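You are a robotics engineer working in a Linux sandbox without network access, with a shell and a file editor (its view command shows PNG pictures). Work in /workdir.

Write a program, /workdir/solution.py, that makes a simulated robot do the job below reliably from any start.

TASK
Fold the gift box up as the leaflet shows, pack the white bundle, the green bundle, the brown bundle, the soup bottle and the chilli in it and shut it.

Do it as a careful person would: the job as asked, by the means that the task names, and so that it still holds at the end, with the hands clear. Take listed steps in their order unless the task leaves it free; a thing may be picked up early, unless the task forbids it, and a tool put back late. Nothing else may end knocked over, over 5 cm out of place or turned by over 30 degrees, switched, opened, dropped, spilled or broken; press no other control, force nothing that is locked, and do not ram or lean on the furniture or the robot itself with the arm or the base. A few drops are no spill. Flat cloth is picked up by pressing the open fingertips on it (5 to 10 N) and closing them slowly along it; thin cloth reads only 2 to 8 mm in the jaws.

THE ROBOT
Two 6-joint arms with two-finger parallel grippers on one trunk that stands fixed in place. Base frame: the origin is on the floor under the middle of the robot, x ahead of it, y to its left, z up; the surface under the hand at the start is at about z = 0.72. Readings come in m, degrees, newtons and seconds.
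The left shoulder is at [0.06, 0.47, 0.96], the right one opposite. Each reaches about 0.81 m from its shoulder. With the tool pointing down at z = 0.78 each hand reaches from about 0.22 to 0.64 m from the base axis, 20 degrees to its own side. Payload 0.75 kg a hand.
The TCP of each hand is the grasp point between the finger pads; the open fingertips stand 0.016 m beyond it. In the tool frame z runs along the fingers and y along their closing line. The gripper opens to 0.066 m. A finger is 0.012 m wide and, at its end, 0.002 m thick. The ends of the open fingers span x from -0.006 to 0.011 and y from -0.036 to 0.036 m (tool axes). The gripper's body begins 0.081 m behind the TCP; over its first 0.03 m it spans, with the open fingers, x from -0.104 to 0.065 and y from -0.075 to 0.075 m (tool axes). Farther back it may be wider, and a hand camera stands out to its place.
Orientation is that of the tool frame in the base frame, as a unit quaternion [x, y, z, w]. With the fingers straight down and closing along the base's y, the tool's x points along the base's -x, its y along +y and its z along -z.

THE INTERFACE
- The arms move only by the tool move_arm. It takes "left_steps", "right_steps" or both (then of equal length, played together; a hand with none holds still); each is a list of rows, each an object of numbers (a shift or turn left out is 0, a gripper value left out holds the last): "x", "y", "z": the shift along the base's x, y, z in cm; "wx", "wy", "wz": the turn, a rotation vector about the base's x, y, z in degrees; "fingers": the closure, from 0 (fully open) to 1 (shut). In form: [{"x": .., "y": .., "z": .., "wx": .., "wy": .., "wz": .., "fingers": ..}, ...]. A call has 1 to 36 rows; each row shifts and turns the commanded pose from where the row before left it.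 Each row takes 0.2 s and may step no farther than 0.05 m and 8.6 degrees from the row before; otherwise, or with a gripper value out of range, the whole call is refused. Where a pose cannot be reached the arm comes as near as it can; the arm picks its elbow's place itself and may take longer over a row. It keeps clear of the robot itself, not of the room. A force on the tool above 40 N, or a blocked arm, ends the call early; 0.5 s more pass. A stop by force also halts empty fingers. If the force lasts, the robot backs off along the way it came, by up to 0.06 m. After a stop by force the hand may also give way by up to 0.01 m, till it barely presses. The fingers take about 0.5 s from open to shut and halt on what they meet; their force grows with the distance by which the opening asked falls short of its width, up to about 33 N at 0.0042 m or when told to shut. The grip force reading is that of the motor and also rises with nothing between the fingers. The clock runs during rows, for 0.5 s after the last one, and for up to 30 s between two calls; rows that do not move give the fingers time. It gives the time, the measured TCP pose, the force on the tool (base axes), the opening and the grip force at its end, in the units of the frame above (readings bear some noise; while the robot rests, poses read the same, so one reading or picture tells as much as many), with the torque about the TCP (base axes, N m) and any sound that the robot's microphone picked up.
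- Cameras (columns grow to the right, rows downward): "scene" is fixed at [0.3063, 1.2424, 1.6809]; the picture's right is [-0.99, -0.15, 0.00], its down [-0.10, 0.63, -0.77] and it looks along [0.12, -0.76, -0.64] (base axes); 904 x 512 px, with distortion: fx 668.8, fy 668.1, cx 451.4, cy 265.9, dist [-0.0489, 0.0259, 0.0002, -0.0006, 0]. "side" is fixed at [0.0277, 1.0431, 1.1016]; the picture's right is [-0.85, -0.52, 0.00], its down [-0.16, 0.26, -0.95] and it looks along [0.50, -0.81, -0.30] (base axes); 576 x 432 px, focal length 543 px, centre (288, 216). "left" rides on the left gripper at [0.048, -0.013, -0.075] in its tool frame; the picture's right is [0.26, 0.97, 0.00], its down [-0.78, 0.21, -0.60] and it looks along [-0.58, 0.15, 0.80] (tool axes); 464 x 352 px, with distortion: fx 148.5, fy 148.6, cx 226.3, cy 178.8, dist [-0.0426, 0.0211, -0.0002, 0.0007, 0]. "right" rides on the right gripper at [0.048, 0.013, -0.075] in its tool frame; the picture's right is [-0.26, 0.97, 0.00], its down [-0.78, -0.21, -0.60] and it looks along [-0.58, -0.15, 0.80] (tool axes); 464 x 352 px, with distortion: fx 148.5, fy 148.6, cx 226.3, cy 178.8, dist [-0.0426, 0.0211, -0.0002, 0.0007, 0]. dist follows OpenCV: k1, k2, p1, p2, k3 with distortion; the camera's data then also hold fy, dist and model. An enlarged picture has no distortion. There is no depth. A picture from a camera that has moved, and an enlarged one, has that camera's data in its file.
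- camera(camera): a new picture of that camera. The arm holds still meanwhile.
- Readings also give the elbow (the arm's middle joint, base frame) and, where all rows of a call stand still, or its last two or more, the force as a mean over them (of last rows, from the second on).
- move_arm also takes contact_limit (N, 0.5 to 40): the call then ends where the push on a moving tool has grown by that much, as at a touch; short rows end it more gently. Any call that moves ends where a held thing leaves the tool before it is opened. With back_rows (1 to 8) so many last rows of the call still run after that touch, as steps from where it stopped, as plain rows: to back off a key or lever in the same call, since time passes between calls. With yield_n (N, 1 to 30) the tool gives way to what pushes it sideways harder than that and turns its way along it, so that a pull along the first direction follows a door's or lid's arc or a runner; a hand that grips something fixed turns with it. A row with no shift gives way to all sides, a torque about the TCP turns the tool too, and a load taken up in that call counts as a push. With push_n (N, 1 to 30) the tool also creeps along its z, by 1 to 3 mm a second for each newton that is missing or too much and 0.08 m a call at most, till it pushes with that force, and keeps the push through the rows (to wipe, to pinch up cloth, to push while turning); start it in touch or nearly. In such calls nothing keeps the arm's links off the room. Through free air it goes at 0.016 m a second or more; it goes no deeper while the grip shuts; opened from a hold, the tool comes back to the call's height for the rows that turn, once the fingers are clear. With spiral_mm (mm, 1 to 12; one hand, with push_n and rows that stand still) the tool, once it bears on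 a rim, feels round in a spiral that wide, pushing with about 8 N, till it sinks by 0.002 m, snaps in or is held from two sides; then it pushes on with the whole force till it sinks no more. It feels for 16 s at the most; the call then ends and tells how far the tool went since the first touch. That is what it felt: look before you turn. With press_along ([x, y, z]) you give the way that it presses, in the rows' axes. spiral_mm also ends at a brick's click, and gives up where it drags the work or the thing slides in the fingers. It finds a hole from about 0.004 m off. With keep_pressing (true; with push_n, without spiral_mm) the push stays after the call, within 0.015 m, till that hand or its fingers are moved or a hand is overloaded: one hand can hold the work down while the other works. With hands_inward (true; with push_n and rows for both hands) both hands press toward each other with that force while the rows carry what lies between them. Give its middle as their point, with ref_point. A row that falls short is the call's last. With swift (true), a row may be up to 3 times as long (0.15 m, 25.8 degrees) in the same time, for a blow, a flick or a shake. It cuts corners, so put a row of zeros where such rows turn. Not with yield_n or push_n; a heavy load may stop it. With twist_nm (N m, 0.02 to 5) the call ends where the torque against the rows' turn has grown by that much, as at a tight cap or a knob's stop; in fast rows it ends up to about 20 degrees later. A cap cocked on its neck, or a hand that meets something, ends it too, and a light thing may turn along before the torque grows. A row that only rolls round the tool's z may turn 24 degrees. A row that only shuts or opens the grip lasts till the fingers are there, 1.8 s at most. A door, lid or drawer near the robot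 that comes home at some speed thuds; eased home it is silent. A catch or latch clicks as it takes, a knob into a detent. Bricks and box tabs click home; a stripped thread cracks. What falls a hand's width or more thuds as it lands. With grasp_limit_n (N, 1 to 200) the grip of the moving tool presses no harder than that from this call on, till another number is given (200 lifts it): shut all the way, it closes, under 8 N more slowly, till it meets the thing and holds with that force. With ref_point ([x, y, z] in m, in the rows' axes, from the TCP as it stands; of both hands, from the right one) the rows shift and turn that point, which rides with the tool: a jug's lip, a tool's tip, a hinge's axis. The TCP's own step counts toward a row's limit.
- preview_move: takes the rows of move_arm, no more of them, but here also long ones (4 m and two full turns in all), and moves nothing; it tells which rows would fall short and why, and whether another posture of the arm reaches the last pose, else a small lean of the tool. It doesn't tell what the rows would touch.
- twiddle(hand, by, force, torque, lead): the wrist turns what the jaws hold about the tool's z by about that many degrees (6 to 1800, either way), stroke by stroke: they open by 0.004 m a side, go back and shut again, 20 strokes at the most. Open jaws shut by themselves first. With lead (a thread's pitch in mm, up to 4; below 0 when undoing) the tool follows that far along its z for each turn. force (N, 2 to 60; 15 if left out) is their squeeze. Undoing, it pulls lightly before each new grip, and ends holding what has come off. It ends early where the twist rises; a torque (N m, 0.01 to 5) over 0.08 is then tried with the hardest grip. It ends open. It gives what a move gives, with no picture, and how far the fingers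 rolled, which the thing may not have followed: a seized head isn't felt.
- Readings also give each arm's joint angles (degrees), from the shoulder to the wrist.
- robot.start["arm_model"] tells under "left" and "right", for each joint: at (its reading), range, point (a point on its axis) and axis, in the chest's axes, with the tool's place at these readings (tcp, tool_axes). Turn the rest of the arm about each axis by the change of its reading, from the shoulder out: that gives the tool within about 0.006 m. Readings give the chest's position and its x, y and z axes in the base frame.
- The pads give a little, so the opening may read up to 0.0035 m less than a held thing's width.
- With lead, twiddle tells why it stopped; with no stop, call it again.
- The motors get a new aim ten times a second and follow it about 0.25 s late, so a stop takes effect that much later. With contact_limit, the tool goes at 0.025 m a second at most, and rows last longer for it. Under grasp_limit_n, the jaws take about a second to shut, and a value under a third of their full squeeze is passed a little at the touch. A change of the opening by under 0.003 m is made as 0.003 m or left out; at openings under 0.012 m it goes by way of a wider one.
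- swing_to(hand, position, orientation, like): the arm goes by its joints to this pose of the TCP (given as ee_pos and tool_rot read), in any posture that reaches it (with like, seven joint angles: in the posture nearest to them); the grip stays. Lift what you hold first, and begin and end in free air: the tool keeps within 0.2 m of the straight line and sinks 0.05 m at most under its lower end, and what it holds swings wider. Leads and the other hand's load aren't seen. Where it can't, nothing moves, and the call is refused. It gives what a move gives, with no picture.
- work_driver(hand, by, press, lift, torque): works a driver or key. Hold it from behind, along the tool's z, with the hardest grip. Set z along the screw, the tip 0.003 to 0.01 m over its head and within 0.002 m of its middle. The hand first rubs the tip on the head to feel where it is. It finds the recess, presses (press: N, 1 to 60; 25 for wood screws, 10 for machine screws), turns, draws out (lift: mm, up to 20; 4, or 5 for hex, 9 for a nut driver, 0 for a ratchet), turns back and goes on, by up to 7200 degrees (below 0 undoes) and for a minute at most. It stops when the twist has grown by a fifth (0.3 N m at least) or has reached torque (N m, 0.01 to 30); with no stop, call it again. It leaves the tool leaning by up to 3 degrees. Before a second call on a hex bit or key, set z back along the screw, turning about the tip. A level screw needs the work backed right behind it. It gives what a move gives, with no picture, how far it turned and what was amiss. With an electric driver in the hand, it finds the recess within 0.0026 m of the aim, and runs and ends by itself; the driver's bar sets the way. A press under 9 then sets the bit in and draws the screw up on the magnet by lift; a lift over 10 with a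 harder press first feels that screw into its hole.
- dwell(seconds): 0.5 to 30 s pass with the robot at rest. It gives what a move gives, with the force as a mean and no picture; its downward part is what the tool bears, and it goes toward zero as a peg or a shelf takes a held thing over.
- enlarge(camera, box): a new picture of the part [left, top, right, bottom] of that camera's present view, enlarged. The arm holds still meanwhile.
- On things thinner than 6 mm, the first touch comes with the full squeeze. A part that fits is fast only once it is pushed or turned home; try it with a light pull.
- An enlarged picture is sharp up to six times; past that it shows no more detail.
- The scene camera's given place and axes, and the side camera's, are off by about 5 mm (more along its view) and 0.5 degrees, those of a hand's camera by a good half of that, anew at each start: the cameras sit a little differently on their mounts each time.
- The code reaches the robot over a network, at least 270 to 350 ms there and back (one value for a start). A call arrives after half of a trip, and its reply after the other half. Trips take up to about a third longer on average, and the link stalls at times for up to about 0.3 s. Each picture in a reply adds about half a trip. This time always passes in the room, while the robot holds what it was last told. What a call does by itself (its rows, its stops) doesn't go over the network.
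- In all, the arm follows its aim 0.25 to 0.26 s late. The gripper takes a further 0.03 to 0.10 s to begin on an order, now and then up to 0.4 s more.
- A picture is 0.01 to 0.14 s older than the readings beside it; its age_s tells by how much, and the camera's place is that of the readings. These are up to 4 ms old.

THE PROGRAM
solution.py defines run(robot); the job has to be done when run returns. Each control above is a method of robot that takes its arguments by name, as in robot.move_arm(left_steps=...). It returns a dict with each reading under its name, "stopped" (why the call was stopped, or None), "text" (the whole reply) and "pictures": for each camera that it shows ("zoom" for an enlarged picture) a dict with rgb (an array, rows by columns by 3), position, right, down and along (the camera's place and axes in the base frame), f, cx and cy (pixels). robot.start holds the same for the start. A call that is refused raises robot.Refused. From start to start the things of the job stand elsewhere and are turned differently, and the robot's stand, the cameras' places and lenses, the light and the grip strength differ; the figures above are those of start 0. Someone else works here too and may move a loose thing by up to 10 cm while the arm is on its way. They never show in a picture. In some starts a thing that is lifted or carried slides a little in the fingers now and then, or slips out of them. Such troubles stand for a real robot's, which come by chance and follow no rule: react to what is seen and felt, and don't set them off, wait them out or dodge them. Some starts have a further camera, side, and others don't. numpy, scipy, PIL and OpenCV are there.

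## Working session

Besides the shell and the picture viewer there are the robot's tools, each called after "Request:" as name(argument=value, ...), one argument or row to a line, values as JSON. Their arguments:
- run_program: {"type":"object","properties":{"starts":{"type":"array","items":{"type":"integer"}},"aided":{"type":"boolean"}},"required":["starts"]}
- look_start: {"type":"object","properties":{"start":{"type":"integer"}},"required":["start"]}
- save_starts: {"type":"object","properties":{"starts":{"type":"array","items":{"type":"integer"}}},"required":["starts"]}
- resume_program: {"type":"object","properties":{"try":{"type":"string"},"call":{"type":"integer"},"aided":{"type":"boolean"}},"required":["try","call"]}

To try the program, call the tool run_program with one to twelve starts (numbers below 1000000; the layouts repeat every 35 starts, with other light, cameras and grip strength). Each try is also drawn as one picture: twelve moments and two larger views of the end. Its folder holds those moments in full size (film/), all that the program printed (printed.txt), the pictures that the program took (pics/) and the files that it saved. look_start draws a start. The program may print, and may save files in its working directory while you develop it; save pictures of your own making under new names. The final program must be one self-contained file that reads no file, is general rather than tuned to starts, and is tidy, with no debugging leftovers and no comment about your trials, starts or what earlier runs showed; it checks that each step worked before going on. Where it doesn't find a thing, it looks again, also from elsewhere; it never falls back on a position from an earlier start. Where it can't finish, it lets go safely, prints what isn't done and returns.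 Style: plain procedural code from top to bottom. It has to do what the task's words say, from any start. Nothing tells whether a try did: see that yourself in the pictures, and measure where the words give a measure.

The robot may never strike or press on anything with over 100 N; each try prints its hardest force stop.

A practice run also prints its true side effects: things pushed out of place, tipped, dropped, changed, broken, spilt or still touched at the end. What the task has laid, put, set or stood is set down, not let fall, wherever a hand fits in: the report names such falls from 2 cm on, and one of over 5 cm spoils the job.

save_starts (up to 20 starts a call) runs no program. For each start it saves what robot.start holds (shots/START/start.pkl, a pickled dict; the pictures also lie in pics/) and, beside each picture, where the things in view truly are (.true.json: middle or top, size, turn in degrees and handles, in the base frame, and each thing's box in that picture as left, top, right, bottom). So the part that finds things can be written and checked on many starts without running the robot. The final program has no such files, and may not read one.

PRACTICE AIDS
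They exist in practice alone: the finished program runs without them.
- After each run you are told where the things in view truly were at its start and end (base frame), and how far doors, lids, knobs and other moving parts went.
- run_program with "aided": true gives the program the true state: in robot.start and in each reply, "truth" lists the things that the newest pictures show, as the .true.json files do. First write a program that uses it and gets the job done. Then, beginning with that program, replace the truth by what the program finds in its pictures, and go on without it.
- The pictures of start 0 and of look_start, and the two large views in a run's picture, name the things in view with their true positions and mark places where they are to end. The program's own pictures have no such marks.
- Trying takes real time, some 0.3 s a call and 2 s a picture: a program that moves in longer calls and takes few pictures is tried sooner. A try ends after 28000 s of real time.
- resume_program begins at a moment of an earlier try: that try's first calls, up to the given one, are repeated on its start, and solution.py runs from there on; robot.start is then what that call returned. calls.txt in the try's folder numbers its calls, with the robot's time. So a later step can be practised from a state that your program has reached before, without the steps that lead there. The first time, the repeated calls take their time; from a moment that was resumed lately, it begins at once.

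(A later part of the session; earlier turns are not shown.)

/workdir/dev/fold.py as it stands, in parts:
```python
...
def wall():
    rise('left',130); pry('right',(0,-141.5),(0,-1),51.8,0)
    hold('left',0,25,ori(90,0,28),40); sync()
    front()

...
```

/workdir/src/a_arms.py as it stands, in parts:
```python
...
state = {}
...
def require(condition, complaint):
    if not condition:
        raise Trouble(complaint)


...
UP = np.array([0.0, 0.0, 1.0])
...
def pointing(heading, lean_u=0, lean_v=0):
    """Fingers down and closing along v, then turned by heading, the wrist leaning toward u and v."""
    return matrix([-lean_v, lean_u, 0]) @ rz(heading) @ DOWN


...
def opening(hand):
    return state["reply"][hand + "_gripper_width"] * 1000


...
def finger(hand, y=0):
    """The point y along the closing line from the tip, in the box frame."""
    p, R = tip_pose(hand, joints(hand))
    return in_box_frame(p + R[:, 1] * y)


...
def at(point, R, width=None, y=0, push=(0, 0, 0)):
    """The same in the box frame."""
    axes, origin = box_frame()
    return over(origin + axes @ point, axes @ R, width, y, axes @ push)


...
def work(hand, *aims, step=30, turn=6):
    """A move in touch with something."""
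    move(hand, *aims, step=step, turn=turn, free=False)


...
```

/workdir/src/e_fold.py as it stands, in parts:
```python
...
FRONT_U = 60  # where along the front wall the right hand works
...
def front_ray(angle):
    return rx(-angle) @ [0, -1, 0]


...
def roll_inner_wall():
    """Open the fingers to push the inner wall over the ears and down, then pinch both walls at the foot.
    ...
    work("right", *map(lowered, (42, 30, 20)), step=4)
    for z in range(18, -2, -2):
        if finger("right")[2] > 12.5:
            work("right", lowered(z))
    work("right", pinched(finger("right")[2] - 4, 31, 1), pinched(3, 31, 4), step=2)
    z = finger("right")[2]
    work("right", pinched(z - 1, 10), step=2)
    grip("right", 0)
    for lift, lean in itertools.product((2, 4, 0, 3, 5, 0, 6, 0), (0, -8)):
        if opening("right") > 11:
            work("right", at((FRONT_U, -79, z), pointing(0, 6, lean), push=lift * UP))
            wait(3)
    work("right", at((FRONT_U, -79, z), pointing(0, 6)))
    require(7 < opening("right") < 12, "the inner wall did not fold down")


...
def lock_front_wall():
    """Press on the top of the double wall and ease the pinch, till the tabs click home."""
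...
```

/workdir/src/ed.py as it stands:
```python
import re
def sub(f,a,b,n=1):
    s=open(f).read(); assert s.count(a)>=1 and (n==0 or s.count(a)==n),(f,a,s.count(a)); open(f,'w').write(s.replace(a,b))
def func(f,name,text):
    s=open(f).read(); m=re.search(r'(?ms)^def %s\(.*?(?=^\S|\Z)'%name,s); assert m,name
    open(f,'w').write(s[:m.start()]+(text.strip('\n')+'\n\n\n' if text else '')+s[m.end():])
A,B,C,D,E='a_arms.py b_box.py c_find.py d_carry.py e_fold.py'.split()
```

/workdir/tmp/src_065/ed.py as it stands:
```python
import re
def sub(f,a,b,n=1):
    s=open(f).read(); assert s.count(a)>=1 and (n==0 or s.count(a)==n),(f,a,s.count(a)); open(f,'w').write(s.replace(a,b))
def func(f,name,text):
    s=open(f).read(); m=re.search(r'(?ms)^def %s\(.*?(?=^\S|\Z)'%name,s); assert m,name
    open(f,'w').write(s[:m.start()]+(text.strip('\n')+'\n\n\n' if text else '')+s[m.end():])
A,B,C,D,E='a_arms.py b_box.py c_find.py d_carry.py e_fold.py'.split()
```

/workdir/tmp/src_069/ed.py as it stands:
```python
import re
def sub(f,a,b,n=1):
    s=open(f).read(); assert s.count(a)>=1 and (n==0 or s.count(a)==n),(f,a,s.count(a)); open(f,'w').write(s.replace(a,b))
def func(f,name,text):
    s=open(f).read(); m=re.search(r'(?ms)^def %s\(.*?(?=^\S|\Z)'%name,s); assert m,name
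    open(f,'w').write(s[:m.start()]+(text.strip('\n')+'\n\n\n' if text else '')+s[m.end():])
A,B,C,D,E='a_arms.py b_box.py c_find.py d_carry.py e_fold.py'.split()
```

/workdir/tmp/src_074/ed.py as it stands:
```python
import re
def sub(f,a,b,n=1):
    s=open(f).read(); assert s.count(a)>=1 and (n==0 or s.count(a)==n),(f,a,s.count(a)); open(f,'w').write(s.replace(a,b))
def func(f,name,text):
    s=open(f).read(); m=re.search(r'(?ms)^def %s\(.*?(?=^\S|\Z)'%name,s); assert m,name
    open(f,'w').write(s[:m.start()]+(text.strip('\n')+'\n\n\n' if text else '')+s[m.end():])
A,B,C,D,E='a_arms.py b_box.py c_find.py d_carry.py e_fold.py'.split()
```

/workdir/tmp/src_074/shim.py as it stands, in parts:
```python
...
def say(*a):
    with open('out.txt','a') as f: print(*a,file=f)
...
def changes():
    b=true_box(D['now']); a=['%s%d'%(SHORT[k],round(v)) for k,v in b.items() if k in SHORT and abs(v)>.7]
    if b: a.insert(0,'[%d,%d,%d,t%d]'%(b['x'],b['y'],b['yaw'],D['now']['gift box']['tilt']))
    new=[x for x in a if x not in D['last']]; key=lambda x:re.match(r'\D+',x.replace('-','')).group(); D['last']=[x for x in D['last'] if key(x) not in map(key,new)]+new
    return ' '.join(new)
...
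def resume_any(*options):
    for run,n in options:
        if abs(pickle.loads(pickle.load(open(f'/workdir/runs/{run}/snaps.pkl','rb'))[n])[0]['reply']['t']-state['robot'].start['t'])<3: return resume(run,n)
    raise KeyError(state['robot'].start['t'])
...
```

```bash
cd /workdir && for d in runs/06[589]_* runs/075_*; do echo "$(basename $d) $(grep -m1 -A1 'lift_fron:7' $d/out.txt | sed 's/.*) w//' | tr '\n' '|') $(grep -c 'lock_fron:7' $d/out.txt)"; done | grep "|" | cut -c1-130; sed -n '/lift_fron:7/,/== raise_wings/p' runs/075_start41/out.txt | cut -c1-150
```

```text
065_start0 0.0 [394,-19,2,t0] Fr80 To8 In24 FS88 FFE89 NS87|49.0 Fr90 To63 In38 FFE90 NS88| 1
065_start2 0.0 [389,-23,1,t0] Fr78 To9 In27 FS88 FFE88 NS87|48.9 Fr90 To61 In42 FFE90 NS88| 1
065_start4 0.0 Fr80 To8 In24 FS87 FFE88 NS88|49.0 Fr90 To63 In36 FS88 FFE91| 1
065_start5 0.0 [393,-20,1,t0] Fr79 To8 In24 FS87 FFE88 NS87|49.7 Fr90 To60 In40 FS88 FFE90 NS88| 1
065_start7 0.0 [386,-18,0,t0] Fr78 In23 FS86 FFE88 NS88|48.6 Fr90 To67 In35 FS88 FFE92| 1
065_start8 0.0 [387,-21,1,t0] Fr79 To8 In26 FS87 FFE88 NS87|48.8 Fr90 To67 In38 FS88 FFE90 NS88| 1
068_start1 0.0 Fr79 To8 In25 FS87 FFE88 NS88|49.3 Fr90 To60 In39 FS88 FFE91| 1
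068_start11 0.0 [389,-27,1,t0] Fr81 In24 FS87 FFE89 NS87|48.9 Fr90 To67 In36 FS88 FFE91 NS88| 1
068_start12 0.0 Fr79 To8 In25 FS88 FFE88 NS86|49.8 Fr90 To62 In39 FFE90 NS87| 1
068_start13 0.0 [386,-18,1,t0] Fr78 To8 In25 FS87 FFE88 NS88|48.8 Fr90 To62 In38 FS88 FFE92| 1
068_start14 0.0 [381,-22,2,t0] Fr80 To7 In25 FS88 FFE89 NS87|49.1 Fr90 To67 In37 FFE90 NS88| 1
068_start6 0.0 [386,-24,2,t0] Fr79 To8 In24 FS88 FFE89 NS87|49.4 Fr90 To59 In40 FFE90 NS88| 1
069_start10 0.0 |49.3 | 1
069_start15 0.0 [383,-26,0,t0] Fr79 To7 In24 FS87 FFE88 NS88|48.7 Fr90 To65 In35 FS88 FFE91| 0
069_start16 0.0 [390,-28,1,t0] Fr79 To8 In26 FS88 FFE88 NS87|49.7 Fr90 To61 In40 FFE90 NS88| 1
069_start17 0.0 Fr81 To7 In25 FS87 FFE89 NS88|49.4 Fr90 To62 In41 FS88 FFE90| 1
069_start18 0.0 [386,-21,1,t0] Fr78 To8 In26 FS88 FFE88 NS87|49.3 Fr90 To62 In40 FFE90 NS88| 1
069_start19 0.0 [381,-25,0,t0] Fr79 To7 In24 FS87 FFE88 NS88|49.2 Fr90 To66 In36 FS88 FFE90| 1
069_start35 0.0 Fr78 To8 In24 FS87 FFE88 NS88|49.3 Fr90 To61 In36 FS88 FFE90| 1
069_start37 0.0 [382,-25,1,t0] Fr79 To8 In24 FS87 FFE88 NS87|49.2 Fr90 To65 In37 FS88 FFE90 NS88| 1
069_start39 0.0 [385,-16,2,t0] Fr76 To8 In33 FS87 FFE88 NS88|48.8 Fr90 To50 In52 FS88 FFE90| 1
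069_start40 0.0 [390,-24,1,t0] Fr75 To8 In31 FS87 FFE88 NS88|49.0 Fr90 To52 In48 FS88 FFE90| 1
069_start9 0.4 [389,-23,1,t0] Fr80 To8 In25 FS88 FFE89 NS87|49.0 Fr90 To61 In40 FFE90 NS88| 1
075_start15 0.0 [382,-26,2,t0] Fr78 To8 In26 FS88 FFE88 NS87|49.3 Fr90 To65 In38 FFE90 NS88| 1
075_start17 0.2 Fr77 To8 In33 FS86 FFE88 NS87|49.4 Fr90 To18 In91 FFE90| 2
075_start3 0.0 [380,-15,1,t0] Fr80 To7 In22 FS87 FFE88 NS87|49.3 Fr90 To66 In36 FS88 FFE91 NS88| 1
075_start36 0.0 [390,-20,0,t0] Fr78 To8 In26 FS87 FFE88 NS87|49.3 Fr90 To67 In37 FS88 FFE92 NS88| 1
075_start38 0.0 [380,-20,1,t0] Fr78 To8 In26 FS87 FFE88 NS88|49.5 Fr90 To62 In40 FS88 FFE90| 1
075_start41 0.0 Fr79 To8 In25 FS88 FFE89 NS87|49.6 Fr90 To57 In42 FFE90 NS88| 1
075_start42 0.0 [389,-22,1,t0] Fr79 To8 In25 FS88 FFE88 NS88|49.0 Fr90 To60 In40 FFE90| 1
075_start43 0.0 [387,-24,1,t0] Fr79 To7 In24 FS88 FFE88 NS88|49.5 Fr90 To67 In36 FFE90| 1
075_start46 0.0 Fr80 To8 In24 FS87 FFE88 NS87|48.7 Fr90 To65 In36 FS88 FFE90 NS88| 1
075_start47 0.0 [393,-22,0,t0] Fr78 To8 In25 FS88 FFE88 NS87|48.8 Fr90 To61 In40 FFE90 NS88| 1
075_start48 0.0 Fr80 To7 In24 FS87 FFE89 NS88|49.1 Fr90 To63 In38 FS88 FFE90| 1
075_start49 0.0 Fr80 To8 In28 FS87 FFE88 NS87|49.4 Fr90 To58 In46 FS88 FFE90 NS88| 1
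659 lift_fron:7 R(57 -80 91.3) e(-3 5 0) f(0 0 1) w0.0 Fr79 To8 In25 FS88 FFE89 NS87
660 roll_inne:13 R(58 -63 43.1) e(-2 2 1) f(1 0 -5) w49.6 Fr90 To57 In42 FFE90 NS88
661 roll_inne:16 R(60 -63 20.3) e(0 1 0) f(1 1 -5) w40.0 To96 FS90 NS90
662 roll_inne:19 R(61 -62 20.0) e(1 1 2) f(1 1 -6) w41.0 In41
663 roll_inne:19 R(61 -62 17.4) e(1 1 1) f(1 1 -6) w40.3 To97 In42
664 roll_inne:19 R(61 -63 15.7) e(1 1 2) f(1 1 -7) w40.6 To98 In43
665 roll_inne:19 R(61 -62 13.5) e(1 1 2) f(2 1 -7) w40.6 In45
666 roll_inne:19 R(61 -63 10.7) e(1 1 1) f(1 1 -6) w40.6 In46
667 ! ['stopped in row 6 (right hand): the held thing left the tool; the commanded pose is now the measured one']
668 roll_inne:20 R(62 -67 2.8) e(2 1 0) f(-1 -1 -3) w30.7 To97 In59
669 roll_inne:22 R(58 -73 3.1) e(-2 6 1) f(0 -1 -1) w27.2 [383,-20,0,t0] Fr89 To96 In64
670 roll_inne:23 R(59 -75 3.7) e(-1 4 2) f(0 -1 -1) w20.2 To80 In88
671 roll_inne:26 R(61 -80 3.6) e(1 -1 1) f(-1 0 2) w8.6 [384,-19,1,t0] Fr90 To71 In109
673 roll_inne:28 R(61 -80 3.5) e(1 -1 1) f(-1 -1 1) w8.6 
677 hold_wall:4 see l 224/0.99 [-1.1  0.6 -0.4] 
679 hold_wall:6 L(-65 -82 60.0) e(3 -3 6) f(0 0 -7) w0.0 [382,-21,1,t0] To72 In108 NFE90
680 hold_wall:8 L(-65 -82 59.8) e(0 0 1) f(1 -2 -12) w0.0 [382,-20,1,t0]
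681 lock_fron:6 R(62 -79 3.9) e(-2 -2 1) f(0 0 0) w9.3 To78 In102
682 ! ['heard: click, click']
682 lock_fron:7 L(-66 -80 59.0) e(0 2 1) f(1 -2 -22) w0.0 [382,-19,0,t0] To80 In100
683 lock_fron:8 R(61 -78 3.8) e(-3 -2 1) f(0 0 0) w13.1 [381,-19,0,t0] To81 In98
685 lock_fron:14 R(62 -78 5.5) e(-2 -1 3) f(1 1 -2) w30.1 
== raise_wings_and_flap 686 t1537
```

```bash
cd /workdir/src && cat > /tmp/e.py <<'EOF'
exec(open('ed.py').read())
sub(E,'''    for lift, lean in itertools.product((2, 4, 0, 3, 5, 0, 6, 0), (0, -8)):
        if opening("right") > 11:
            work("right", at((FRONT_U, -79, z), pointing(0, 6, lean), push=lift * UP))
            wait(3)
''','''    for lift, rock in itertools.product((2, 0, 4, 0, 3, 5, 0, 6, 0), (0, 0.6)):
        width = opening("right")
        if width > 11:
            work("right", at((FRONT_U, -84, z), pointing(0, 6, -rock * width), y=-width / 2, push=lift * UP))
            wait(3)
''')
EOF
python3 /tmp/e.py; cat > x_in.py <<'EOF'

wait0=wait
def wait(s):
    wait0(s)
    if s>1: say('wait',s,'%.1f'%opening('right'),state['reply']['right_finger_force'],changes())
grip0,finger0=grip,finger
def main():
    global grip,finger
    resume_any(('069_start15',557),('075_start17',529))
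    state['standoff']=0
    grip=lambda h,w,f=18:grip0(h,w,f)
    roll_inner_wall()
    grip=grip0
    lock_front_wall()
EOF
./mk x_in.py
```

```text
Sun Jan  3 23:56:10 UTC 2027
```

Request:
resume_program(
  try="075_start17",
  call=529,
  aided=true,
)

```text
start 17: the program ran to its end; ended at 1350 s after 46 calls; force stops 0; side effects: gift box is still touched; gift box front is still touched; gift box inner is still touched; picture: runs/076_start17/film.png
truly, at the start (base frame, m): gift box middle [0.376, 0.231, 0.721], turned 26.0 degrees; white bundle middle [0.331, -0.019, 0.73], turned 8.0 degrees; gift box inside top [0.376, 0.233, 0.723], turned 26.0 degrees; green bundle middle [0.417, -0.127, 0.73], turned -3.0 degrees; brown bundle middle [0.39, -0.185, 0.73], turned 1.0 degrees; soup bottle middle [0.378, -0.313, 0.732], turned -53.0 degrees; chilli middle [0.548, -0.279, 0.733], turned 20.0 degrees; gift box front wall middle [0.423, 0.134, 0.721], turned to -0.0 degrees (shut 90.0, open 0.0); gift box wall top middle [0.436, 0.107, 0.721], turned to -0.0 degrees (shut 90.0, open 0.0); gift box inner wall middle [0.449, 0.08, 0.721], turned to -0.0 degrees (shut 90.0, open 0.0); gift box left front ear middle [0.308, 0.079, 0.721], turned to -0.0 degrees (shut 90.0, open 0.0); gift box left side middle [0.261, 0.176, 0.721], turned to 0.0 degrees (shut 90.0, open 0.0); gift box right front ear middle [0.538, 0.19, 0.721], turned to -0.0 degrees (shut 90.0, open 0.0); gift box right side middle [0.492, 0.287, 0.721], turned to 0.0 degrees (shut 90.0, open 0.0); gift box back wall middle [0.329, 0.329, 0.721], turned to -0.0 degrees (shut 90.0, open 0.0); gift box left back ear middle [0.214, 0.273, 0.721], turned to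 0.0 degrees (shut 90.0, open 0.0)
truly, at the end (base frame, m): gift box middle [0.376, -0.033, 0.721], turned -1.0 degrees; white bundle middle [0.483, -0.553, 0.73], turned 90.0 degrees; gift box inside top [0.376, -0.031, 0.723], turned -1.0 degrees; green bundle middle [0.421, -0.55, 0.73], turned -91.0 degrees; brown bundle middle [0.362, -0.554, 0.73], turned 90.0 degrees; soup bottle middle [0.302, -0.551, 0.732], turned -90.0 degrees; chilli middle [0.548, -0.279, 0.733], turned 20.0 degrees; gift box right front ear middle [0.447, -0.112, 0.748], turned to 89.9 degrees (shut 90.0, open 0.0); gift box front wall middle [0.375, -0.114, 0.748], turned to 90.4 degrees (shut 90.0, open 0.0); gift box inner wall middle [0.375, -0.101, 0.758], turned to 138.0 degrees (shut 90.0, open 0.0); gift box back wall middle [0.377, 0.075, 0.721], turned to 0.0 degrees (shut 90.0, open 0.0); gift box wall top middle [0.375, -0.113, 0.778], turned to 14.6 degrees (shut 90.0, open 0.0); gift box right side middle [0.477, -0.034, 0.748], turned to 90.3 degrees (shut 90.0, open 0.0); gift box right back ear middle [0.449, 0.048, 0.748], turned to 83.3 degrees (shut 90.0, open 0.0); gift box left back ear middle [0.304, 0.049, 0.748], turned to 83.4 degrees (shut 90.0, open 0.0); gift box left side middle [0.275, -0.032, 0.748], turned to 90.3 degrees (shut 90.0, open 0.0)
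truly, parts that move: gift box front wall turns from 90 (shut) to 0 (open) degrees: -0 at the start, -0.1 to 90.5 on the way, 90.4 at the end; gift box wall top turns from 90 (shut) to 0 (open) degrees: -0 at the start, -0 to 23.6 on the way, 14.6 at the end; gift box inner wall turns from 90 (shut) to 0 (open) degrees: -0 at the start, -0 to 138 on the way, 138 at the end; gift box left front ear turns from 90 (shut) to 0 (open) degrees: -0 at the start, -69.4 to 155.5 on the way, 83.2 at the end; gift box left side turns from 90 (shut) to 0 (open) degrees: 0 at the start, 0 to 158 on the way, 90.3 at the end; gift box right front ear turns from 90 (shut) to 0 (open) degrees: -0 at the start, -76.7 to 152.7 on the way, 89.9 at the end; gift box right side turns from 90 (shut) to 0 (open) degrees: 0 at the start, 0 to 160.4 on the way, 90.3 at the end; gift box back wall turns from 90 (shut) to 0 (open) degrees: -0 at the start, -0.6 to 3.3 on the way, 0 at the end
```

```bash
cd /workdir && dev/last
```

```text
/workdir/runs/076_start17
530 roll_inne:13 R(60 -63 40.7) e(0 2 -2) f(1 0 -3) w49.3 [374,-29,0,t0] Fr90 To24 In86 FS86 FBE83 FFE90 NS87 NBE83
531 roll_inne:16 R(62 -63 18.1) e(2 1 -2) f(2 2 -5) w40.8 Fr89 To21 In118 FFE89
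532 roll_inne:19 R(62 -63 17.5) e(2 1 -1) f(2 2 -7) w40.7 To20
533 roll_inne:19 R(61 -63 14.4) e(1 1 -2) f(2 2 -6) w40.6 In119 FFE90
534 roll_inne:19 R(61 -63 12.8) e(1 1 -1) f(2 2 -6) w40.7 Fr88 To18 In118 FFE89
535 roll_inne:19 R(61 -63 11.7) e(1 1 0) f(2 2 -7) w40.7 
536 roll_inne:20 R(61 -65 4.9) e(1 3 2) f(2 1 -8) w34.3 Fr90 To17 In127 FS87 FFE90
537 roll_inne:22 R(59 -68 4.7) e(-1 11 1) f(0 -1 -2) w33.4 [373,-30,0,t0] In129
538 <lambda>:0 R(59 -69 4.5) e(-1 10 1) f(0 -2 -1) w32.5 In130 NS88
539 roll_inne:27 R(59 -69 4.9) e(-1 -1 0) f(2 2 -1) w32.5 [373,-31,0,t0] FS88
wait 3 32.2 15.6 [373,-30,0,t0]
541 roll_inne:27 R(59 -70 7.8) e(-1 -1 -2) f(1 1 3) w29.2 [374,-33,-1,t3] To23 In131 Ba3
wait 3 28.8 15.7 
543 roll_inne:27 R(63 -70 4.9) e(3 -1 0) f(1 2 -3) w29.8 [376,-32,0,t0] To19 In132
wait 3 29.5 15.9 
545 roll_inne:27 R(62 -71 7.3) e(2 -1 -2) f(1 1 1) w28.8 [376,-34,0,t3] To22 In133
wait 3 28.3 15.3 FS89 NS89
547 roll_inne:27 R(63 -72 5.0) e(3 -2 0) f(1 1 2) w28.6 [376,-32,0,t0] To19
wait 3 28.6 16.2 To18 In134
549 roll_inne:27 R(62 -71 6.6) e(2 0 -2) f(1 1 5) w28.6 [376,-33,0,t3] To20 In135
wait 3 28.1 15.9 
551 roll_inne:27 R(64 -71 5.0) e(4 -1 0) f(2 2 -3) w28.7 [377,-32,0,t0] To17
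wait 3 28.6 15.8 In136 FS90 NS90
553 roll_inne:27 R(63 -71 6.7) e(3 -1 -2) f(1 1 1) w28.3 [377,-33,0,t3] To18
wait 3 28.0 16.0 [377,-34,0,t3]
555 roll_inne:27 R(64 -72 4.9) e(4 -2 0) f(2 2 0) w28.6 [377,-32,0,t0] To16 In137
wait 3 28.3 15.9 
557 roll_inne:27 R(63 -71 6.8) e(3 -1 -2) f(0 0 5) w28.3 [377,-33,0,t3] To17 In138
wait 3 27.8 15.9 To18 In137
559 roll_inne:27 R(64 -72 4.7) e(4 -2 0) f(1 1 3) w28.2 [377,-32,0,t0] To15
wait 3 28.0 16.1 
561 roll_inne:27 R(63 -72 6.7) e(3 -1 -2) f(0 0 7) w28.1 [376,-33,0,t3] To17 In138
wait 3 27.8 15.7 
563 roll_inne:27 R(63 -73 4.9) e(3 -3 0) f(1 2 -2) w28.3 [376,-33,0,t0] To15 In137
wait 3 28.1 16.2 
565 roll_inne:27 R(63 -72 6.6) e(2 -2 -2) f(0 1 2) w28.1 [376,-34,0,t3] To17 In138
wait 3 27.8 15.4 
567 roll_inne:27 R(64 -72 5.0) e(4 -2 0) f(1 1 4) w28.2 [377,-32,0,t0] To15
wait 3 28.0 16.5 
569 roll_inne:27 R(63 -71 6.7) e(3 -1 -2) f(0 0 8) w27.7 [377,-33,0,t3] To17
wait 3 27.6 15.8 
571 roll_inne:27 R(65 -72 5.1) e(5 -2 0) f(1 2 -3) w28.4 [377,-32,0,t0] To15 In137
wait 3 28.4 14.9 
573 roll_inne:27 R(64 -72 7.0) e(3 -1 -2) f(1 2 0) w27.8 [377,-33,0,t3] To17 In138
wait 3 27.7 15.4 
575 roll_inne:29 R(63 -73 4.8) e(3 6 0) f(-1 -1 0) w28.2 [376,-33,-1,t0] To15
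FAIL 575 Trouble('the inner wall did not fold down') roll_inner_wall:1327 require:25 
```

```bash
cd /workdir/src && cat > /tmp/e.py <<'EOF'
exec(open('ed.py').read())
func(E,'roll_inner_wall','''
def pinch_walls(z, width, force, lifts):
    """Pinch both walls at the height z. Tells whether they came together.

    The tabs scrape over the floor, so the hand lifts a little and rocks till the pinch gets them through.
    """
    R = pointing(0, 6)
    work("right", at((FRONT_U, -84, z), R, width, -width / 2, push=-force * UP), step=2)
    middle = FRONT_U, -79, finger("right")[2]
    work("right", at(middle - UP, R, 10), step=2)
    grip("right", 0)
    for lift, lean in itertools.product(lifts, (0, -8)):
        if opening("right") > 11:
            work("right", at(middle, pointing(0, 6, lean), push=lift * UP))
            wait(3)
    work("right", at(middle, R))
    return 7 < opening("right") < 12


def roll_inner_wall():
    """Open the fingers to push the inner wall over the ears and down, then pinch it to the front wall."""
    def lowered(z):
        share, width = np.interp(z, [20, 55], [0, 1]), np.interp(z, [30, 55], [41, 50])
        return at((FRONT_U, -43, z), pointing(0, 6 - 6 * share, -25 * share), width, width / 2, push=-4 * UP)

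    R, top = pointing(0, 0, -25), np.array([FRONT_U, -81.5, 54.7])
    work("right", at(top + 35 * front_ray(95), R, 0, push=1.5 * front_ray(190)),
         *[at(top + 35 * front_ray(a), R, 52, 26, push=a / 60 * front_ray(a + 90)) for a in range(110, 180, 11)],
         lowered(52), step=6)
    work("right", lowered(42), lowered(30), step=4)
    closed = pinch_walls(16, 28, 2, (2, 4)) or pinch_walls(3, 31, 4, (2, 4, 0, 3, 5, 0, 6, 0))
    require(closed, "the inner wall did not fold down")
''')
EOF
python3 /tmp/e.py; ./mk x_in.py
```

```text
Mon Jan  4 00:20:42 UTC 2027
```

Request:
resume_program(
  try="075_start17",
  call=529,
  aided=true,
)

```text
start 17: the program ran to its end; ended at 1299 s after 32 calls; force stops 0; side effects: none; picture: runs/077_start17/film.png
truly, at the start (base frame, m): gift box middle [0.376, 0.231, 0.721], turned 26.0 degrees; white bundle middle [0.331, -0.019, 0.73], turned 8.0 degrees; gift box inside top [0.376, 0.233, 0.723], turned 26.0 degrees; green bundle middle [0.417, -0.127, 0.73], turned -3.0 degrees; brown bundle middle [0.39, -0.185, 0.73], turned 1.0 degrees; soup bottle middle [0.378, -0.313, 0.732], turned -53.0 degrees; chilli middle [0.548, -0.279, 0.733], turned 20.0 degrees; gift box front wall middle [0.423, 0.134, 0.721], turned to -0.0 degrees (shut 90.0, open 0.0); gift box wall top middle [0.436, 0.107, 0.721], turned to -0.0 degrees (shut 90.0, open 0.0); gift box inner wall middle [0.449, 0.08, 0.721], turned to -0.0 degrees (shut 90.0, open 0.0); gift box left front ear middle [0.308, 0.079, 0.721], turned to -0.0 degrees (shut 90.0, open 0.0); gift box left side middle [0.261, 0.176, 0.721], turned to 0.0 degrees (shut 90.0, open 0.0); gift box right front ear middle [0.538, 0.19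, 0.721], turned to -0.0 degrees (shut 90.0, open 0.0); gift box right side middle [0.492, 0.287, 0.721], turned to 0.0 degrees (shut 90.0, open 0.0); gift box back wall middle [0.329, 0.329, 0.721], turned to -0.0 degrees (shut 90.0, open 0.0); gift box left back ear middle [0.214, 0.273, 0.721], turned to 0.0 degrees (shut 90.0, open 0.0)
truly, at the end (base frame, m): gift box middle [0.373, -0.031, 0.722], turned 0.0 degrees; white bundle middle [0.483, -0.553, 0.73], turned 90.0 degrees; gift box inside top [0.373, -0.029, 0.723], turned 0.0 degrees; green bundle middle [0.421, -0.55, 0.73], turned -91.0 degrees; brown bundle middle [0.362, -0.554, 0.73], turned 90.0 degrees; chilli middle [0.548, -0.279, 0.733], turned 20.0 degrees; gift box wall top middle [0.373, -0.11, 0.775], turned to 82.5 degrees (shut 90.0, open 0.0); gift box right front ear middle [0.445, -0.109, 0.748], turned to 89.6 degrees (shut 90.0, open 0.0); gift box left front ear middle [0.301, -0.109, 0.748], turned to 89.6 degrees (shut 90.0, open 0.0); gift box inner wall middle [0.373, -0.106, 0.749], turned to 96.7 degrees (shut 90.0, open 0.0); gift box front wall middle [0.373, -0.113, 0.748], turned to 89.5 degrees (shut 90.0, open 0.0); gift box right side middle [0.474, -0.031, 0.748], turned to 90.0 degrees (shut 90.0, open 0.0); gift box left side middle [0.271, -0.031, 0.748], turned to 90.0 degrees (shut 90.0, open 0.0); gift box right back ear middle [0.445, 0.051, 0.748], turned to 83.1 degrees (shut 90.0, open 0.0); gift box left back ear middle [0.301, 0.051, 0.748], turned to 83.2 degrees (shut 90.0, open 0.0); gift box back wall middle [0.373, 0.077, 0.722], turned to -0.0 degrees (shut 90.0, open 0.0)
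truly, parts that move: gift box front wall turns from 90 (shut) to 0 (open) degrees: -0 at the start, -0 to 90.5 on the way, 89.5 at the end; gift box wall top turns from 90 (shut) to 0 (open) degrees: -0 at the start, -0 to 96.8 on the way, 82.5 at the end; gift box inner wall turns from 90 (shut) to 0 (open) degrees: -0 at the start, -0 to 109.4 on the way, 96.7 at the end; gift box left front ear turns from 90 (shut) to 0 (open) degrees: -0 at the start, -0 to 90.3 on the way, 89.6 at the end; gift box left side turns from 90 (shut) to 0 (open) degrees: 0 at the start, 0 to 90 on the way, 90 at the end; gift box right front ear turns from 90 (shut) to 0 (open) degrees: -0 at the start, -0 to 92.7 on the way, 89.6 at the end; gift box right side turns from 90 (shut) to 0 (open) degrees: 0 at the start, 0 to 90 on the way, 90 at the end; gift box back wall turns from 90 (shut) to 0 (open) degrees: -0 at the start, -0 to 0.6 on the way, -0 at the end
```

```bash
cd /workdir && dev/last
```

```text
/workdir/runs/077_start17
530 roll_inne:7 R(59 -63 40.9) e(-1 3 -2) f(1 1 -3) w49.4 [374,-29,0,t0] Fr90 To55 In52 FS87 FBE83 FFE92 NS88 NBE83 NFE90
531 roll_inne:10 R(62 -63 26.6) e(2 0 -1) f(1 1 -5) w39.4 To80 In54 FS88 FFE93 NS89
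532 ! ['stopped in row 8 (right hand): the held thing left the tool; the commanded pose is now the measured one']
533 pinch_wal:6 R(63 -69 18.6) e(3 1 3) f(-1 -1 -3) w27.8 Fr89 To97 In57 FS90 FFE90 NS90
534 pinch_wal:8 R(58 -75 18.8) e(-2 4 1) f(-1 -2 1) w22.8 [372,-31,-1,t0] To96 In64
535 <lambda>:0 R(58 -76 18.6) e(-2 3 1) f(-1 -2 1) w22.3 [372,-32,-1,t0] In65
536 pinch_wal:12 R(57 -76 19.5) e(-3 3 1) f(0 -1 2) w22.1 [371,-32,-1,t0] To94 In66
wait 3 21.6 16.0 [371,-32,-1,t1] To93 In68
538 pinch_wal:12 R(59 -78 20.6) e(-1 1 2) f(0 -1 1) w18.7 [373,-32,-1,t0] To86 In79
wait 3 18.5 16.1 To85 In80
540 pinch_wal:12 R(61 -77 22.3) e(1 2 4) f(-1 -1 2) w18.4 [373,-32,0,t1] In81
wait 3 18.1 14.8 [374,-32,0,t0] To84 In82
542 pinch_wal:12 R(61 -78 23.0) e(1 1 4) f(0 0 1) w15.0 [374,-31,0,t0] To76 In93
wait 3 14.6 15.6 In94
544 pinch_wal:14 R(63 -78 22.8) e(3 1 4) f(-2 -1 -2) w14.6 [375,-31,0,t0] In95
545 pinch_wal:6 R(62 -70 5.3) e(2 -1 2) f(0 1 -6) w30.2 [376,-30,0,t0] Fr88 To78 In79
546 pinch_wal:8 R(60 -78 5.6) e(0 1 1) f(-1 -1 0) w15.6 [374,-32,0,t0] Fr89 To72 In100
547 <lambda>:0 R(61 -79 5.6) e(1 0 1) f(-1 0 0) w8.9 [374,-30,0,t0] Fr90 To71 In109
548 pinch_wal:14 R(60 -80 5.4) e(0 -1 0) f(-1 0 1) w8.6 [373,-31,0,t0]
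552 hold_wall:4 see l 238/1.00 [ 0.7 -1.4  0.6] 
554 hold_wall:6 L(-66 -81 60.3) e(2 -2 6) f(1 -2 -8) w0.0 
555 hold_wall:8 L(-67 -81 60.0) e(0 1 1) f(1 -1 -11) w0.0 
556 lock_fron:6 R(59 -78 5.4) e(0 -1 0) f(0 0 1) w9.1 To73 In107
557 ! ['heard: click, click']
557 lock_fron:7 L(-67 -77 58.3) e(0 2 0) f(1 -2 -21) w0.0 To80 In100
558 lock_fron:8 R(59 -78 5.8) e(0 -1 1) f(-1 0 1) w13.1 To82 In97
560 lock_fron:14 R(58 -79 6.0) e(-1 -2 1) f(0 0 0) w30.1 
DONE 561 t1299 {'x': 373, 'y': -31, 'yaw': 0, 'Fr': 90, 'To': 82, 'In': 97, 'Ba': 0, 'Li': 0, 'FS': 90, 'FBE': 83, 'FFE': 90, 'NS': 90, 'NBE': 83, 'NFE': 90}
```

Request:
resume_program(
  try="069_start15",
  call=557,
  aided=true,
)

```text
start 15: the program ran to its end; ended at 1397 s after 32 calls; force stops 0; side effects: none; picture: runs/078_start15/film.png
truly, at the start (base frame, m): gift box middle [0.42, 0.267, 0.721], turned 4.0 degrees; white bundle middle [0.402, -0.018, 0.73], turned -1.0 degrees; gift box inside top [0.42, 0.269, 0.723], turned 4.0 degrees; green bundle middle [0.333, -0.115, 0.73], turned 10.0 degrees; brown bundle middle [0.437, -0.28, 0.73], turned 95.0 degrees; soup bottle middle [0.552, -0.156, 0.732], turned 3.0 degrees; chilli middle [0.533, 0.023, 0.733], turned 29.0 degrees; gift box front wall middle [0.427, 0.159, 0.721], turned to -0.0 degrees (shut 90.0, open 0.0); gift box left front ear middle [0.3, 0.151, 0.721], turned to -0.0 degrees (shut 90.0, open 0.0); gift box left side middle [0.292, 0.258, 0.721], turned to 0.0 degrees (shut 90.0, open 0.0); gift box wall top middle [0.429, 0.129, 0.721], turned to -0.0 degrees (shut 90.0, open 0.0); gift box inner wall middle [0.431, 0.1, 0.721], turned to -0.0 degrees (shut 90.0, open 0.0); gift box back wall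 middle [0.412, 0.375, 0.721], turned to -0.0 degrees (shut 90.0, open 0.0); gift box left back ear middle [0.285, 0.366, 0.721], turned to 0.0 degrees (shut 90.0, open 0.0); gift box right front ear middle [0.555, 0.169, 0.721], turned to -0.0 degrees (shut 90.0, open 0.0); gift box right side middle [0.548, 0.276, 0.721], turned to 0.0 degrees (shut 90.0, open 0.0)
truly, at the end (base frame, m): gift box middle [0.385, -0.029, 0.722], turned -1.0 degrees; white bundle middle [0.415, -0.551, 0.73], turned -92.0 degrees; gift box inside top [0.385, -0.027, 0.723], turned -1.0 degrees; green bundle middle [0.353, -0.554, 0.73], turned 89.0 degrees; brown bundle middle [0.293, -0.549, 0.73], turned 89.0 degrees; soup bottle middle [0.474, -0.562, 0.732], turned 87.0 degrees; chilli middle [0.508, -0.483, 0.733], turned 57.0 degrees; gift box wall top middle [0.384, -0.107, 0.775], turned to 85.1 degrees (shut 90.0, open 0.0); gift box right front ear middle [0.456, -0.108, 0.748], turned to 89.6 degrees (shut 90.0, open 0.0); gift box left front ear middle [0.311, -0.106, 0.748], turned to 89.6 degrees (shut 90.0, open 0.0); gift box inner wall middle [0.384, -0.103, 0.749], turned to 94.1 degrees (shut 90.0, open 0.0); gift box front wall middle [0.384, -0.11, 0.748], turned to 89.5 degrees (shut 90.0, open 0.0); gift box right side middle [0.486, -0.03, 0.748], turned to 90.0 degrees (shut 90.0, open 0.0); gift box left side middle [0.283, -0.027, 0.748], turned to 90.0 degrees (shut 90.0, open 0.0); gift box right back ear middle [0.458, 0.052, 0.748], turned to 83.3 degrees (shut 90.0, open 0.0); gift box left back ear middle [0.313, 0.054, 0.748], turned to 83.1 degrees (shut 90.0, open 0.0)
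truly, parts that move: gift box front wall turns from 90 (shut) to 0 (open) degrees: -0 at the start, -0 to 90.5 on the way, 89.5 at the end; gift box left front ear turns from 90 (shut) to 0 (open) degrees: -0 at the start, -0 to 90.1 on the way, 89.6 at the end; gift box left side turns from 90 (shut) to 0 (open) degrees: 0 at the start, 0 to 90 on the way, 90 at the end; gift box wall top turns from 90 (shut) to 0 (open) degrees: -0 at the start, -0 to 97.5 on the way, 85.1 at the end; gift box inner wall turns from 90 (shut) to 0 (open) degrees: -0 at the start, -0 to 108.9 on the way, 94.1 at the end; gift box back wall turns from 90 (shut) to 0 (open) degrees: -0 at the start, -0 to 1 on the way, 0 at the end; gift box left back ear turns from 90 (shut) to 0 (open) degrees: 0 at the start, 0 to 83.3 on the way, 83.1 at the end; gift box right front ear turns from 90 (shut) to 0 (open) degrees: -0 at the start, -0 to 90.6 on the way, 89.6 at the end
```

```bash
cd /workdir && dev/last
```

```text
/workdir/runs/078_start15
558 roll_inne:7 R(60 -64 42.7) e(0 2 0) f(1 0 -5) w49.0 [383,-26,0,t0] Fr90 To66 In36 FS88 FBE84 FFE91 NS88 NBE83
559 roll_inne:10 R(60 -61 27.8) e(1 2 0) f(1 0 -4) w40.6 To94 In35 FS90 FFE90 NS90
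560 ! ['stopped in row 8 (right hand): the held thing left the tool; the commanded pose is now the measured one']
561 pinch_wal:6 R(61 -68 18.0) e(1 2 2) f(-1 -1 -3) w27.0 To97 In57
562 pinch_wal:8 R(58 -74 18.0) e(-2 5 1) f(0 -1 -1) w22.6 [381,-29,-1,t0] Fr89 To96 In64
563 <lambda>:0 R(57 -75 18.3) e(-3 4 1) f(-1 -1 0) w22.0 [381,-29,-2,t0] To95 In65
564 pinch_wal:12 R(57 -75 19.8) e(-3 4 2) f(0 -1 2) w21.7 [380,-30,-2,t1] To94 In67 Ba1
wait 3 21.4 15.1 To93 In68
566 pinch_wal:12 R(59 -76 21.1) e(-1 3 3) f(0 0 0) w20.5 [382,-31,-1,t1] To92 In69
wait 3 20.1 18.2 To91 In71
568 pinch_wal:12 R(61 -76 22.6) e(1 3 5) f(0 -1 1) w19.5 [383,-31,-1,t1] To90 In73
wait 3 19.5 16.3 To89 In74
570 pinch_wal:12 R(61 -77 23.8) e(1 2 6) f(-1 -1 1) w17.4 To85 In80
wait 3 17.0 17.1 [383,-30,-1,t1] To84 In82
572 pinch_wal:14 R(62 -77 23.2) e(2 2 5) f(-1 0 -3) w17.0 [384,-30,-1,t0]
573 pinch_wal:6 R(60 -69 3.6) e(0 -1 1) f(0 0 -5) w31.3 [385,-28,-1,t0] Fr88 To86 In71 FBE83
574 pinch_wal:8 R(62 -79 4.8) e(2 0 2) f(0 0 -2) w15.8 [386,-32,0,t0] Fr89 To73 In99
575 <lambda>:0 R(62 -81 3.9) e(2 -2 1) f(0 0 -1) w8.7 [385,-30,0,t0] Fr90 To71 In109
576 pinch_wal:14 R(61 -81 4.3) e(1 -2 1) f(0 0 -1) w8.7 [385,-31,0,t0] To72 In108
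580 hold_wall:4 see l 249/1.00 [ 0.2 -0.1  0.9] 
582 hold_wall:6 L(-66 -81 59.9) e(2 -2 6) f(0 -1 -7) w0.0 [385,-30,0,t0] NFE90
583 hold_wall:8 L(-66 -81 59.1) e(0 0 0) f(0 0 -10) w0.0 
584 lock_fron:6 R(60 -77 4.6) e(2 -2 1) f(0 0 -1) w8.7 
585 lock_fron:7 L(-66 -80 58.6) e(0 2 1) f(1 -2 -22) w0.0 To73
586 ! ['heard: click, click']
586 lock_fron:8 R(60 -76 6.2) e(2 -1 3) f(0 0 -2) w12.7 [385,-29,-1,t0] To85 In94
588 lock_fron:14 R(59 -77 6.3) e(1 -1 3) f(0 0 -2) w29.5 
DONE 589 t1397 {'x': 385, 'y': -29, 'yaw': -1, 'Fr': 90, 'To': 85, 'In': 94, 'FS': 90, 'FBE': 83, 'FFE': 90, 'NS': 90, 'NBE': 83, 'NFE': 90}
```

```bash
cd /workdir/src && cat > x_in.py <<'EOF'

wait0=wait
def wait(s):
    wait0(s)
    if s>1: say('wait',s,'%.1f'%opening('right'),state['reply']['right_finger_force'],changes())
grip0,finger0=grip,finger
def main():
    global grip,work
    resume_any(('075_start17',530))
    state['standoff']=0
    grip=lambda h,w,f=18:grip0(h,w,f)
    w0=work
    def skip(*a,**k):
        global work
        work=w0
    work=skip
    roll_inner_wall()
    grip=grip0
    lock_front_wall()
EOF
./mk x_in.py
```

```text
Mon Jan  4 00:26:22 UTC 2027
```

Request:
resume_program(
  try="075_start17",
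  call=530,
  aided=true,
)

```text
start 17: the program ran to its end; ended at 1279 s after 25 calls; force stops 0; side effects: none; picture: runs/079_start17/film.png
truly, at the start (base frame, m): gift box middle [0.376, 0.231, 0.721], turned 26.0 degrees; white bundle middle [0.331, -0.019, 0.73], turned 8.0 degrees; gift box inside top [0.376, 0.233, 0.723], turned 26.0 degrees; green bundle middle [0.417, -0.127, 0.73], turned -3.0 degrees; brown bundle middle [0.39, -0.185, 0.73], turned 1.0 degrees; soup bottle middle [0.378, -0.313, 0.732], turned -53.0 degrees; chilli middle [0.548, -0.279, 0.733], turned 20.0 degrees; gift box front wall middle [0.423, 0.134, 0.721], turned to -0.0 degrees (shut 90.0, open 0.0); gift box wall top middle [0.436, 0.107, 0.721], turned to -0.0 degrees (shut 90.0, open 0.0); gift box inner wall middle [0.449, 0.08, 0.721], turned to -0.0 degrees (shut 90.0, open 0.0); gift box left front ear middle [0.308, 0.079, 0.721], turned to -0.0 degrees (shut 90.0, open 0.0); gift box left side middle [0.261, 0.176, 0.721], turned to 0.0 degrees (shut 90.0, open 0.0); gift box right front ear middle [0.538, 0.19, 0.721], turned to -0.0 degrees (shut 90.0, open 0.0); gift box right side middle [0.492, 0.287, 0.721], turned to 0.0 degrees (shut 90.0, open 0.0); gift box back wall middle [0.329, 0.329, 0.721], turned to -0.0 degrees (shut 90.0, open 0.0); gift box left back ear middle [0.214, 0.273, 0.721], turned to 0.0 degrees (shut 90.0, open 0.0)
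truly, at the end (base frame, m): gift box middle [0.373, -0.029, 0.722], turned 0.0 degrees; white bundle middle [0.483, -0.553, 0.73], turned 90.0 degrees; gift box inside top [0.373, -0.027, 0.723], turned 0.0 degrees; green bundle middle [0.421, -0.55, 0.73], turned -91.0 degrees; brown bundle middle [0.362, -0.554, 0.73], turned 90.0 degrees; chilli middle [0.548, -0.279, 0.733], turned 20.0 degrees; gift box left front ear middle [0.301, -0.108, 0.749], turned to 89.6 degrees (shut 90.0, open 0.0); gift box wall top middle [0.373, -0.108, 0.775], turned to 79.4 degrees (shut 90.0, open 0.0); gift box right front ear middle [0.446, -0.107, 0.749], turned to 89.6 degrees (shut 90.0, open 0.0); gift box inner wall middle [0.373, -0.104, 0.75], turned to 99.7 degrees (shut 90.0, open 0.0); gift box front wall middle [0.373, -0.111, 0.748], turned to 89.6 degrees (shut 90.0, open 0.0); gift box left side middle [0.271, -0.03, 0.748], turned to 88.8 degrees (shut 90.0, open 0.0); gift box right side middle [0.475, -0.029, 0.748], turned to 88.8 degrees (shut 90.0, open 0.0); gift box left back ear middle [0.3, 0.052, 0.749], turned to 83.4 degrees (shut 90.0, open 0.0); gift box right back ear middle [0.446, 0.053, 0.749], turned to 83.3 degrees (shut 90.0, open 0.0); gift box back wall middle [0.373, 0.079, 0.722], turned to 0.0 degrees (shut 90.0, open 0.0)
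truly, parts that move: gift box front wall turns from 90 (shut) to 0 (open) degrees: -0 at the start, -0 to 90.5 on the way, 89.6 at the end; gift box wall top turns from 90 (shut) to 0 (open) degrees: -0 at the start, -0 to 79.4 on the way, 79.4 at the end; gift box inner wall turns from 90 (shut) to 0 (open) degrees: -0 at the start, -0 to 128.3 on the way, 99.7 at the end; gift box left front ear turns from 90 (shut) to 0 (open) degrees: -0 at the start, -0 to 90.1 on the way, 89.6 at the end; gift box left side turns from 90 (shut) to 0 (open) degrees: 0 at the start, 0 to 88.8 on the way, 88.8 at the end; gift box right front ear turns from 90 (shut) to 0 (open) degrees: -0 at the start, -0 to 90.1 on the way, 89.6 at the end; gift box right side turns from 90 (shut) to 0 (open) degrees: 0 at the start, 0 to 88.8 on the way, 88.8 at the end; gift box back wall turns from 90 (shut) to 0 (open) degrees: -0 at the start, -0.3 to -0 on the way, 0 at the end
```

```bash
cd /workdir && dev/last
```

```text
/workdir/runs/079_start17
531 roll_inne:10 R(61 -62 26.1) e(1 1 -1) f(1 1 -4) w41.3 [374,-29,0,t0] Fr90 To17 In117 FS86 FBE83 FFE90 NS87 NBE83 NFE90
532 pinch_wal:6 R(62 -67 20.5) e(2 3 4) f(2 1 -8) w29.5 To22 In128
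533 pinch_wal:8 R(61 -71 20.3) e(1 8 1) f(1 0 -3) w24.2 To29 In127 FS87 NS88
534 <lambda>:0 R(61 -73 20.1) e(1 6 1) f(1 0 -3) w20.3 To35 In126
535 pinch_wal:12 R(61 -77 19.9) e(1 2 -1) f(1 1 0) w12.7 To48 In124
wait 3 8.3 16.4 To59 In121 FS88
537 pinch_wal:14 R(61 -79 19.7) e(1 0 -1) f(1 1 -2) w8.3 In120
541 hold_wall:4 see l 238/0.95 [-1.7 -1.4 -0. ] FBE79/83
543 hold_wall:6 L(-70 -81 60.4) e(-2 -2 6) f(1 -1 -8) w0.0 [374,-31,0,t0] To60
544 hold_wall:8 L(-70 -81 60.5) e(0 0 1) f(0 0 -11) w0.0 [374,-32,0,t0] In119
545 lock_fron:6 R(62 -77 20.2) e(1 -1 0) f(2 2 -3) w8.9 [374,-31,0,t0]
546 lock_fron:7 L(-70 -80 60.5) e(0 1 1) f(1 -1 -22) w0.0 To62 In118
547 lock_fron:8 R(61 -76 20.2) e(0 0 0) f(2 2 -2) w12.7 To69 In105
548 lock_fron:11 L(-70 -78 59.8) e(0 1 1) f(0 -1 -7) w0.0 
549 lock_fron:12 R(61 -76 20.3) e(1 0 0) f(2 2 -2) w8.4 [374,-30,0,t0] To70 In110
550 lock_fron:6 R(61 -76 20.3) e(1 0 0) f(2 2 -2) w8.4 
551 lock_fron:7 L(-70 -77 59.6) e(0 1 1) f(0 0 -25) w0.0 [373,-30,0,t0]
552 ! ['heard: click, click']
552 lock_fron:8 R(62 -75 20.3) e(1 1 0) f(1 1 -2) w13.4 To79 In100 FS89 NS89
554 lock_fron:14 R(62 -75 20.3) e(1 1 0) f(1 1 -2) w30.4 [373,-29,0,t0]
DONE 555 t1278 {'x': 373, 'y': -29, 'yaw': 0, 'Fr': 90, 'To': 79, 'In': 100, 'Ba': 0, 'FS': 89, 'FBE': 83, 'FFE': 90, 'NS': 89, 'NBE': 83, 'NFE': 90, 'NW': 0}
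```

```bash
cd /workdir && ls tmp | head -50; find . -name "*leaf*" | head; ls runs/00*/pics/*zoom* 2>/dev/null | head
```

```text
D.pkl
R.npy
R.pkl
bench0.pkl
bench1.pkl
cals.pkl
leaf.png
log.pkl
m.png
m1.png
m2.png
out.txt
rec.pkl
rect.png
rect.py
sc0.png
sc1.png
spot.pkl
src_065
src_069
src_074
t.py
./tmp/leaf.png
runs/002_start0/pics/001_zoom.png
runs/002_start0/pics/009_zoom.png
runs/002_start0/pics/010_zoom.png
```

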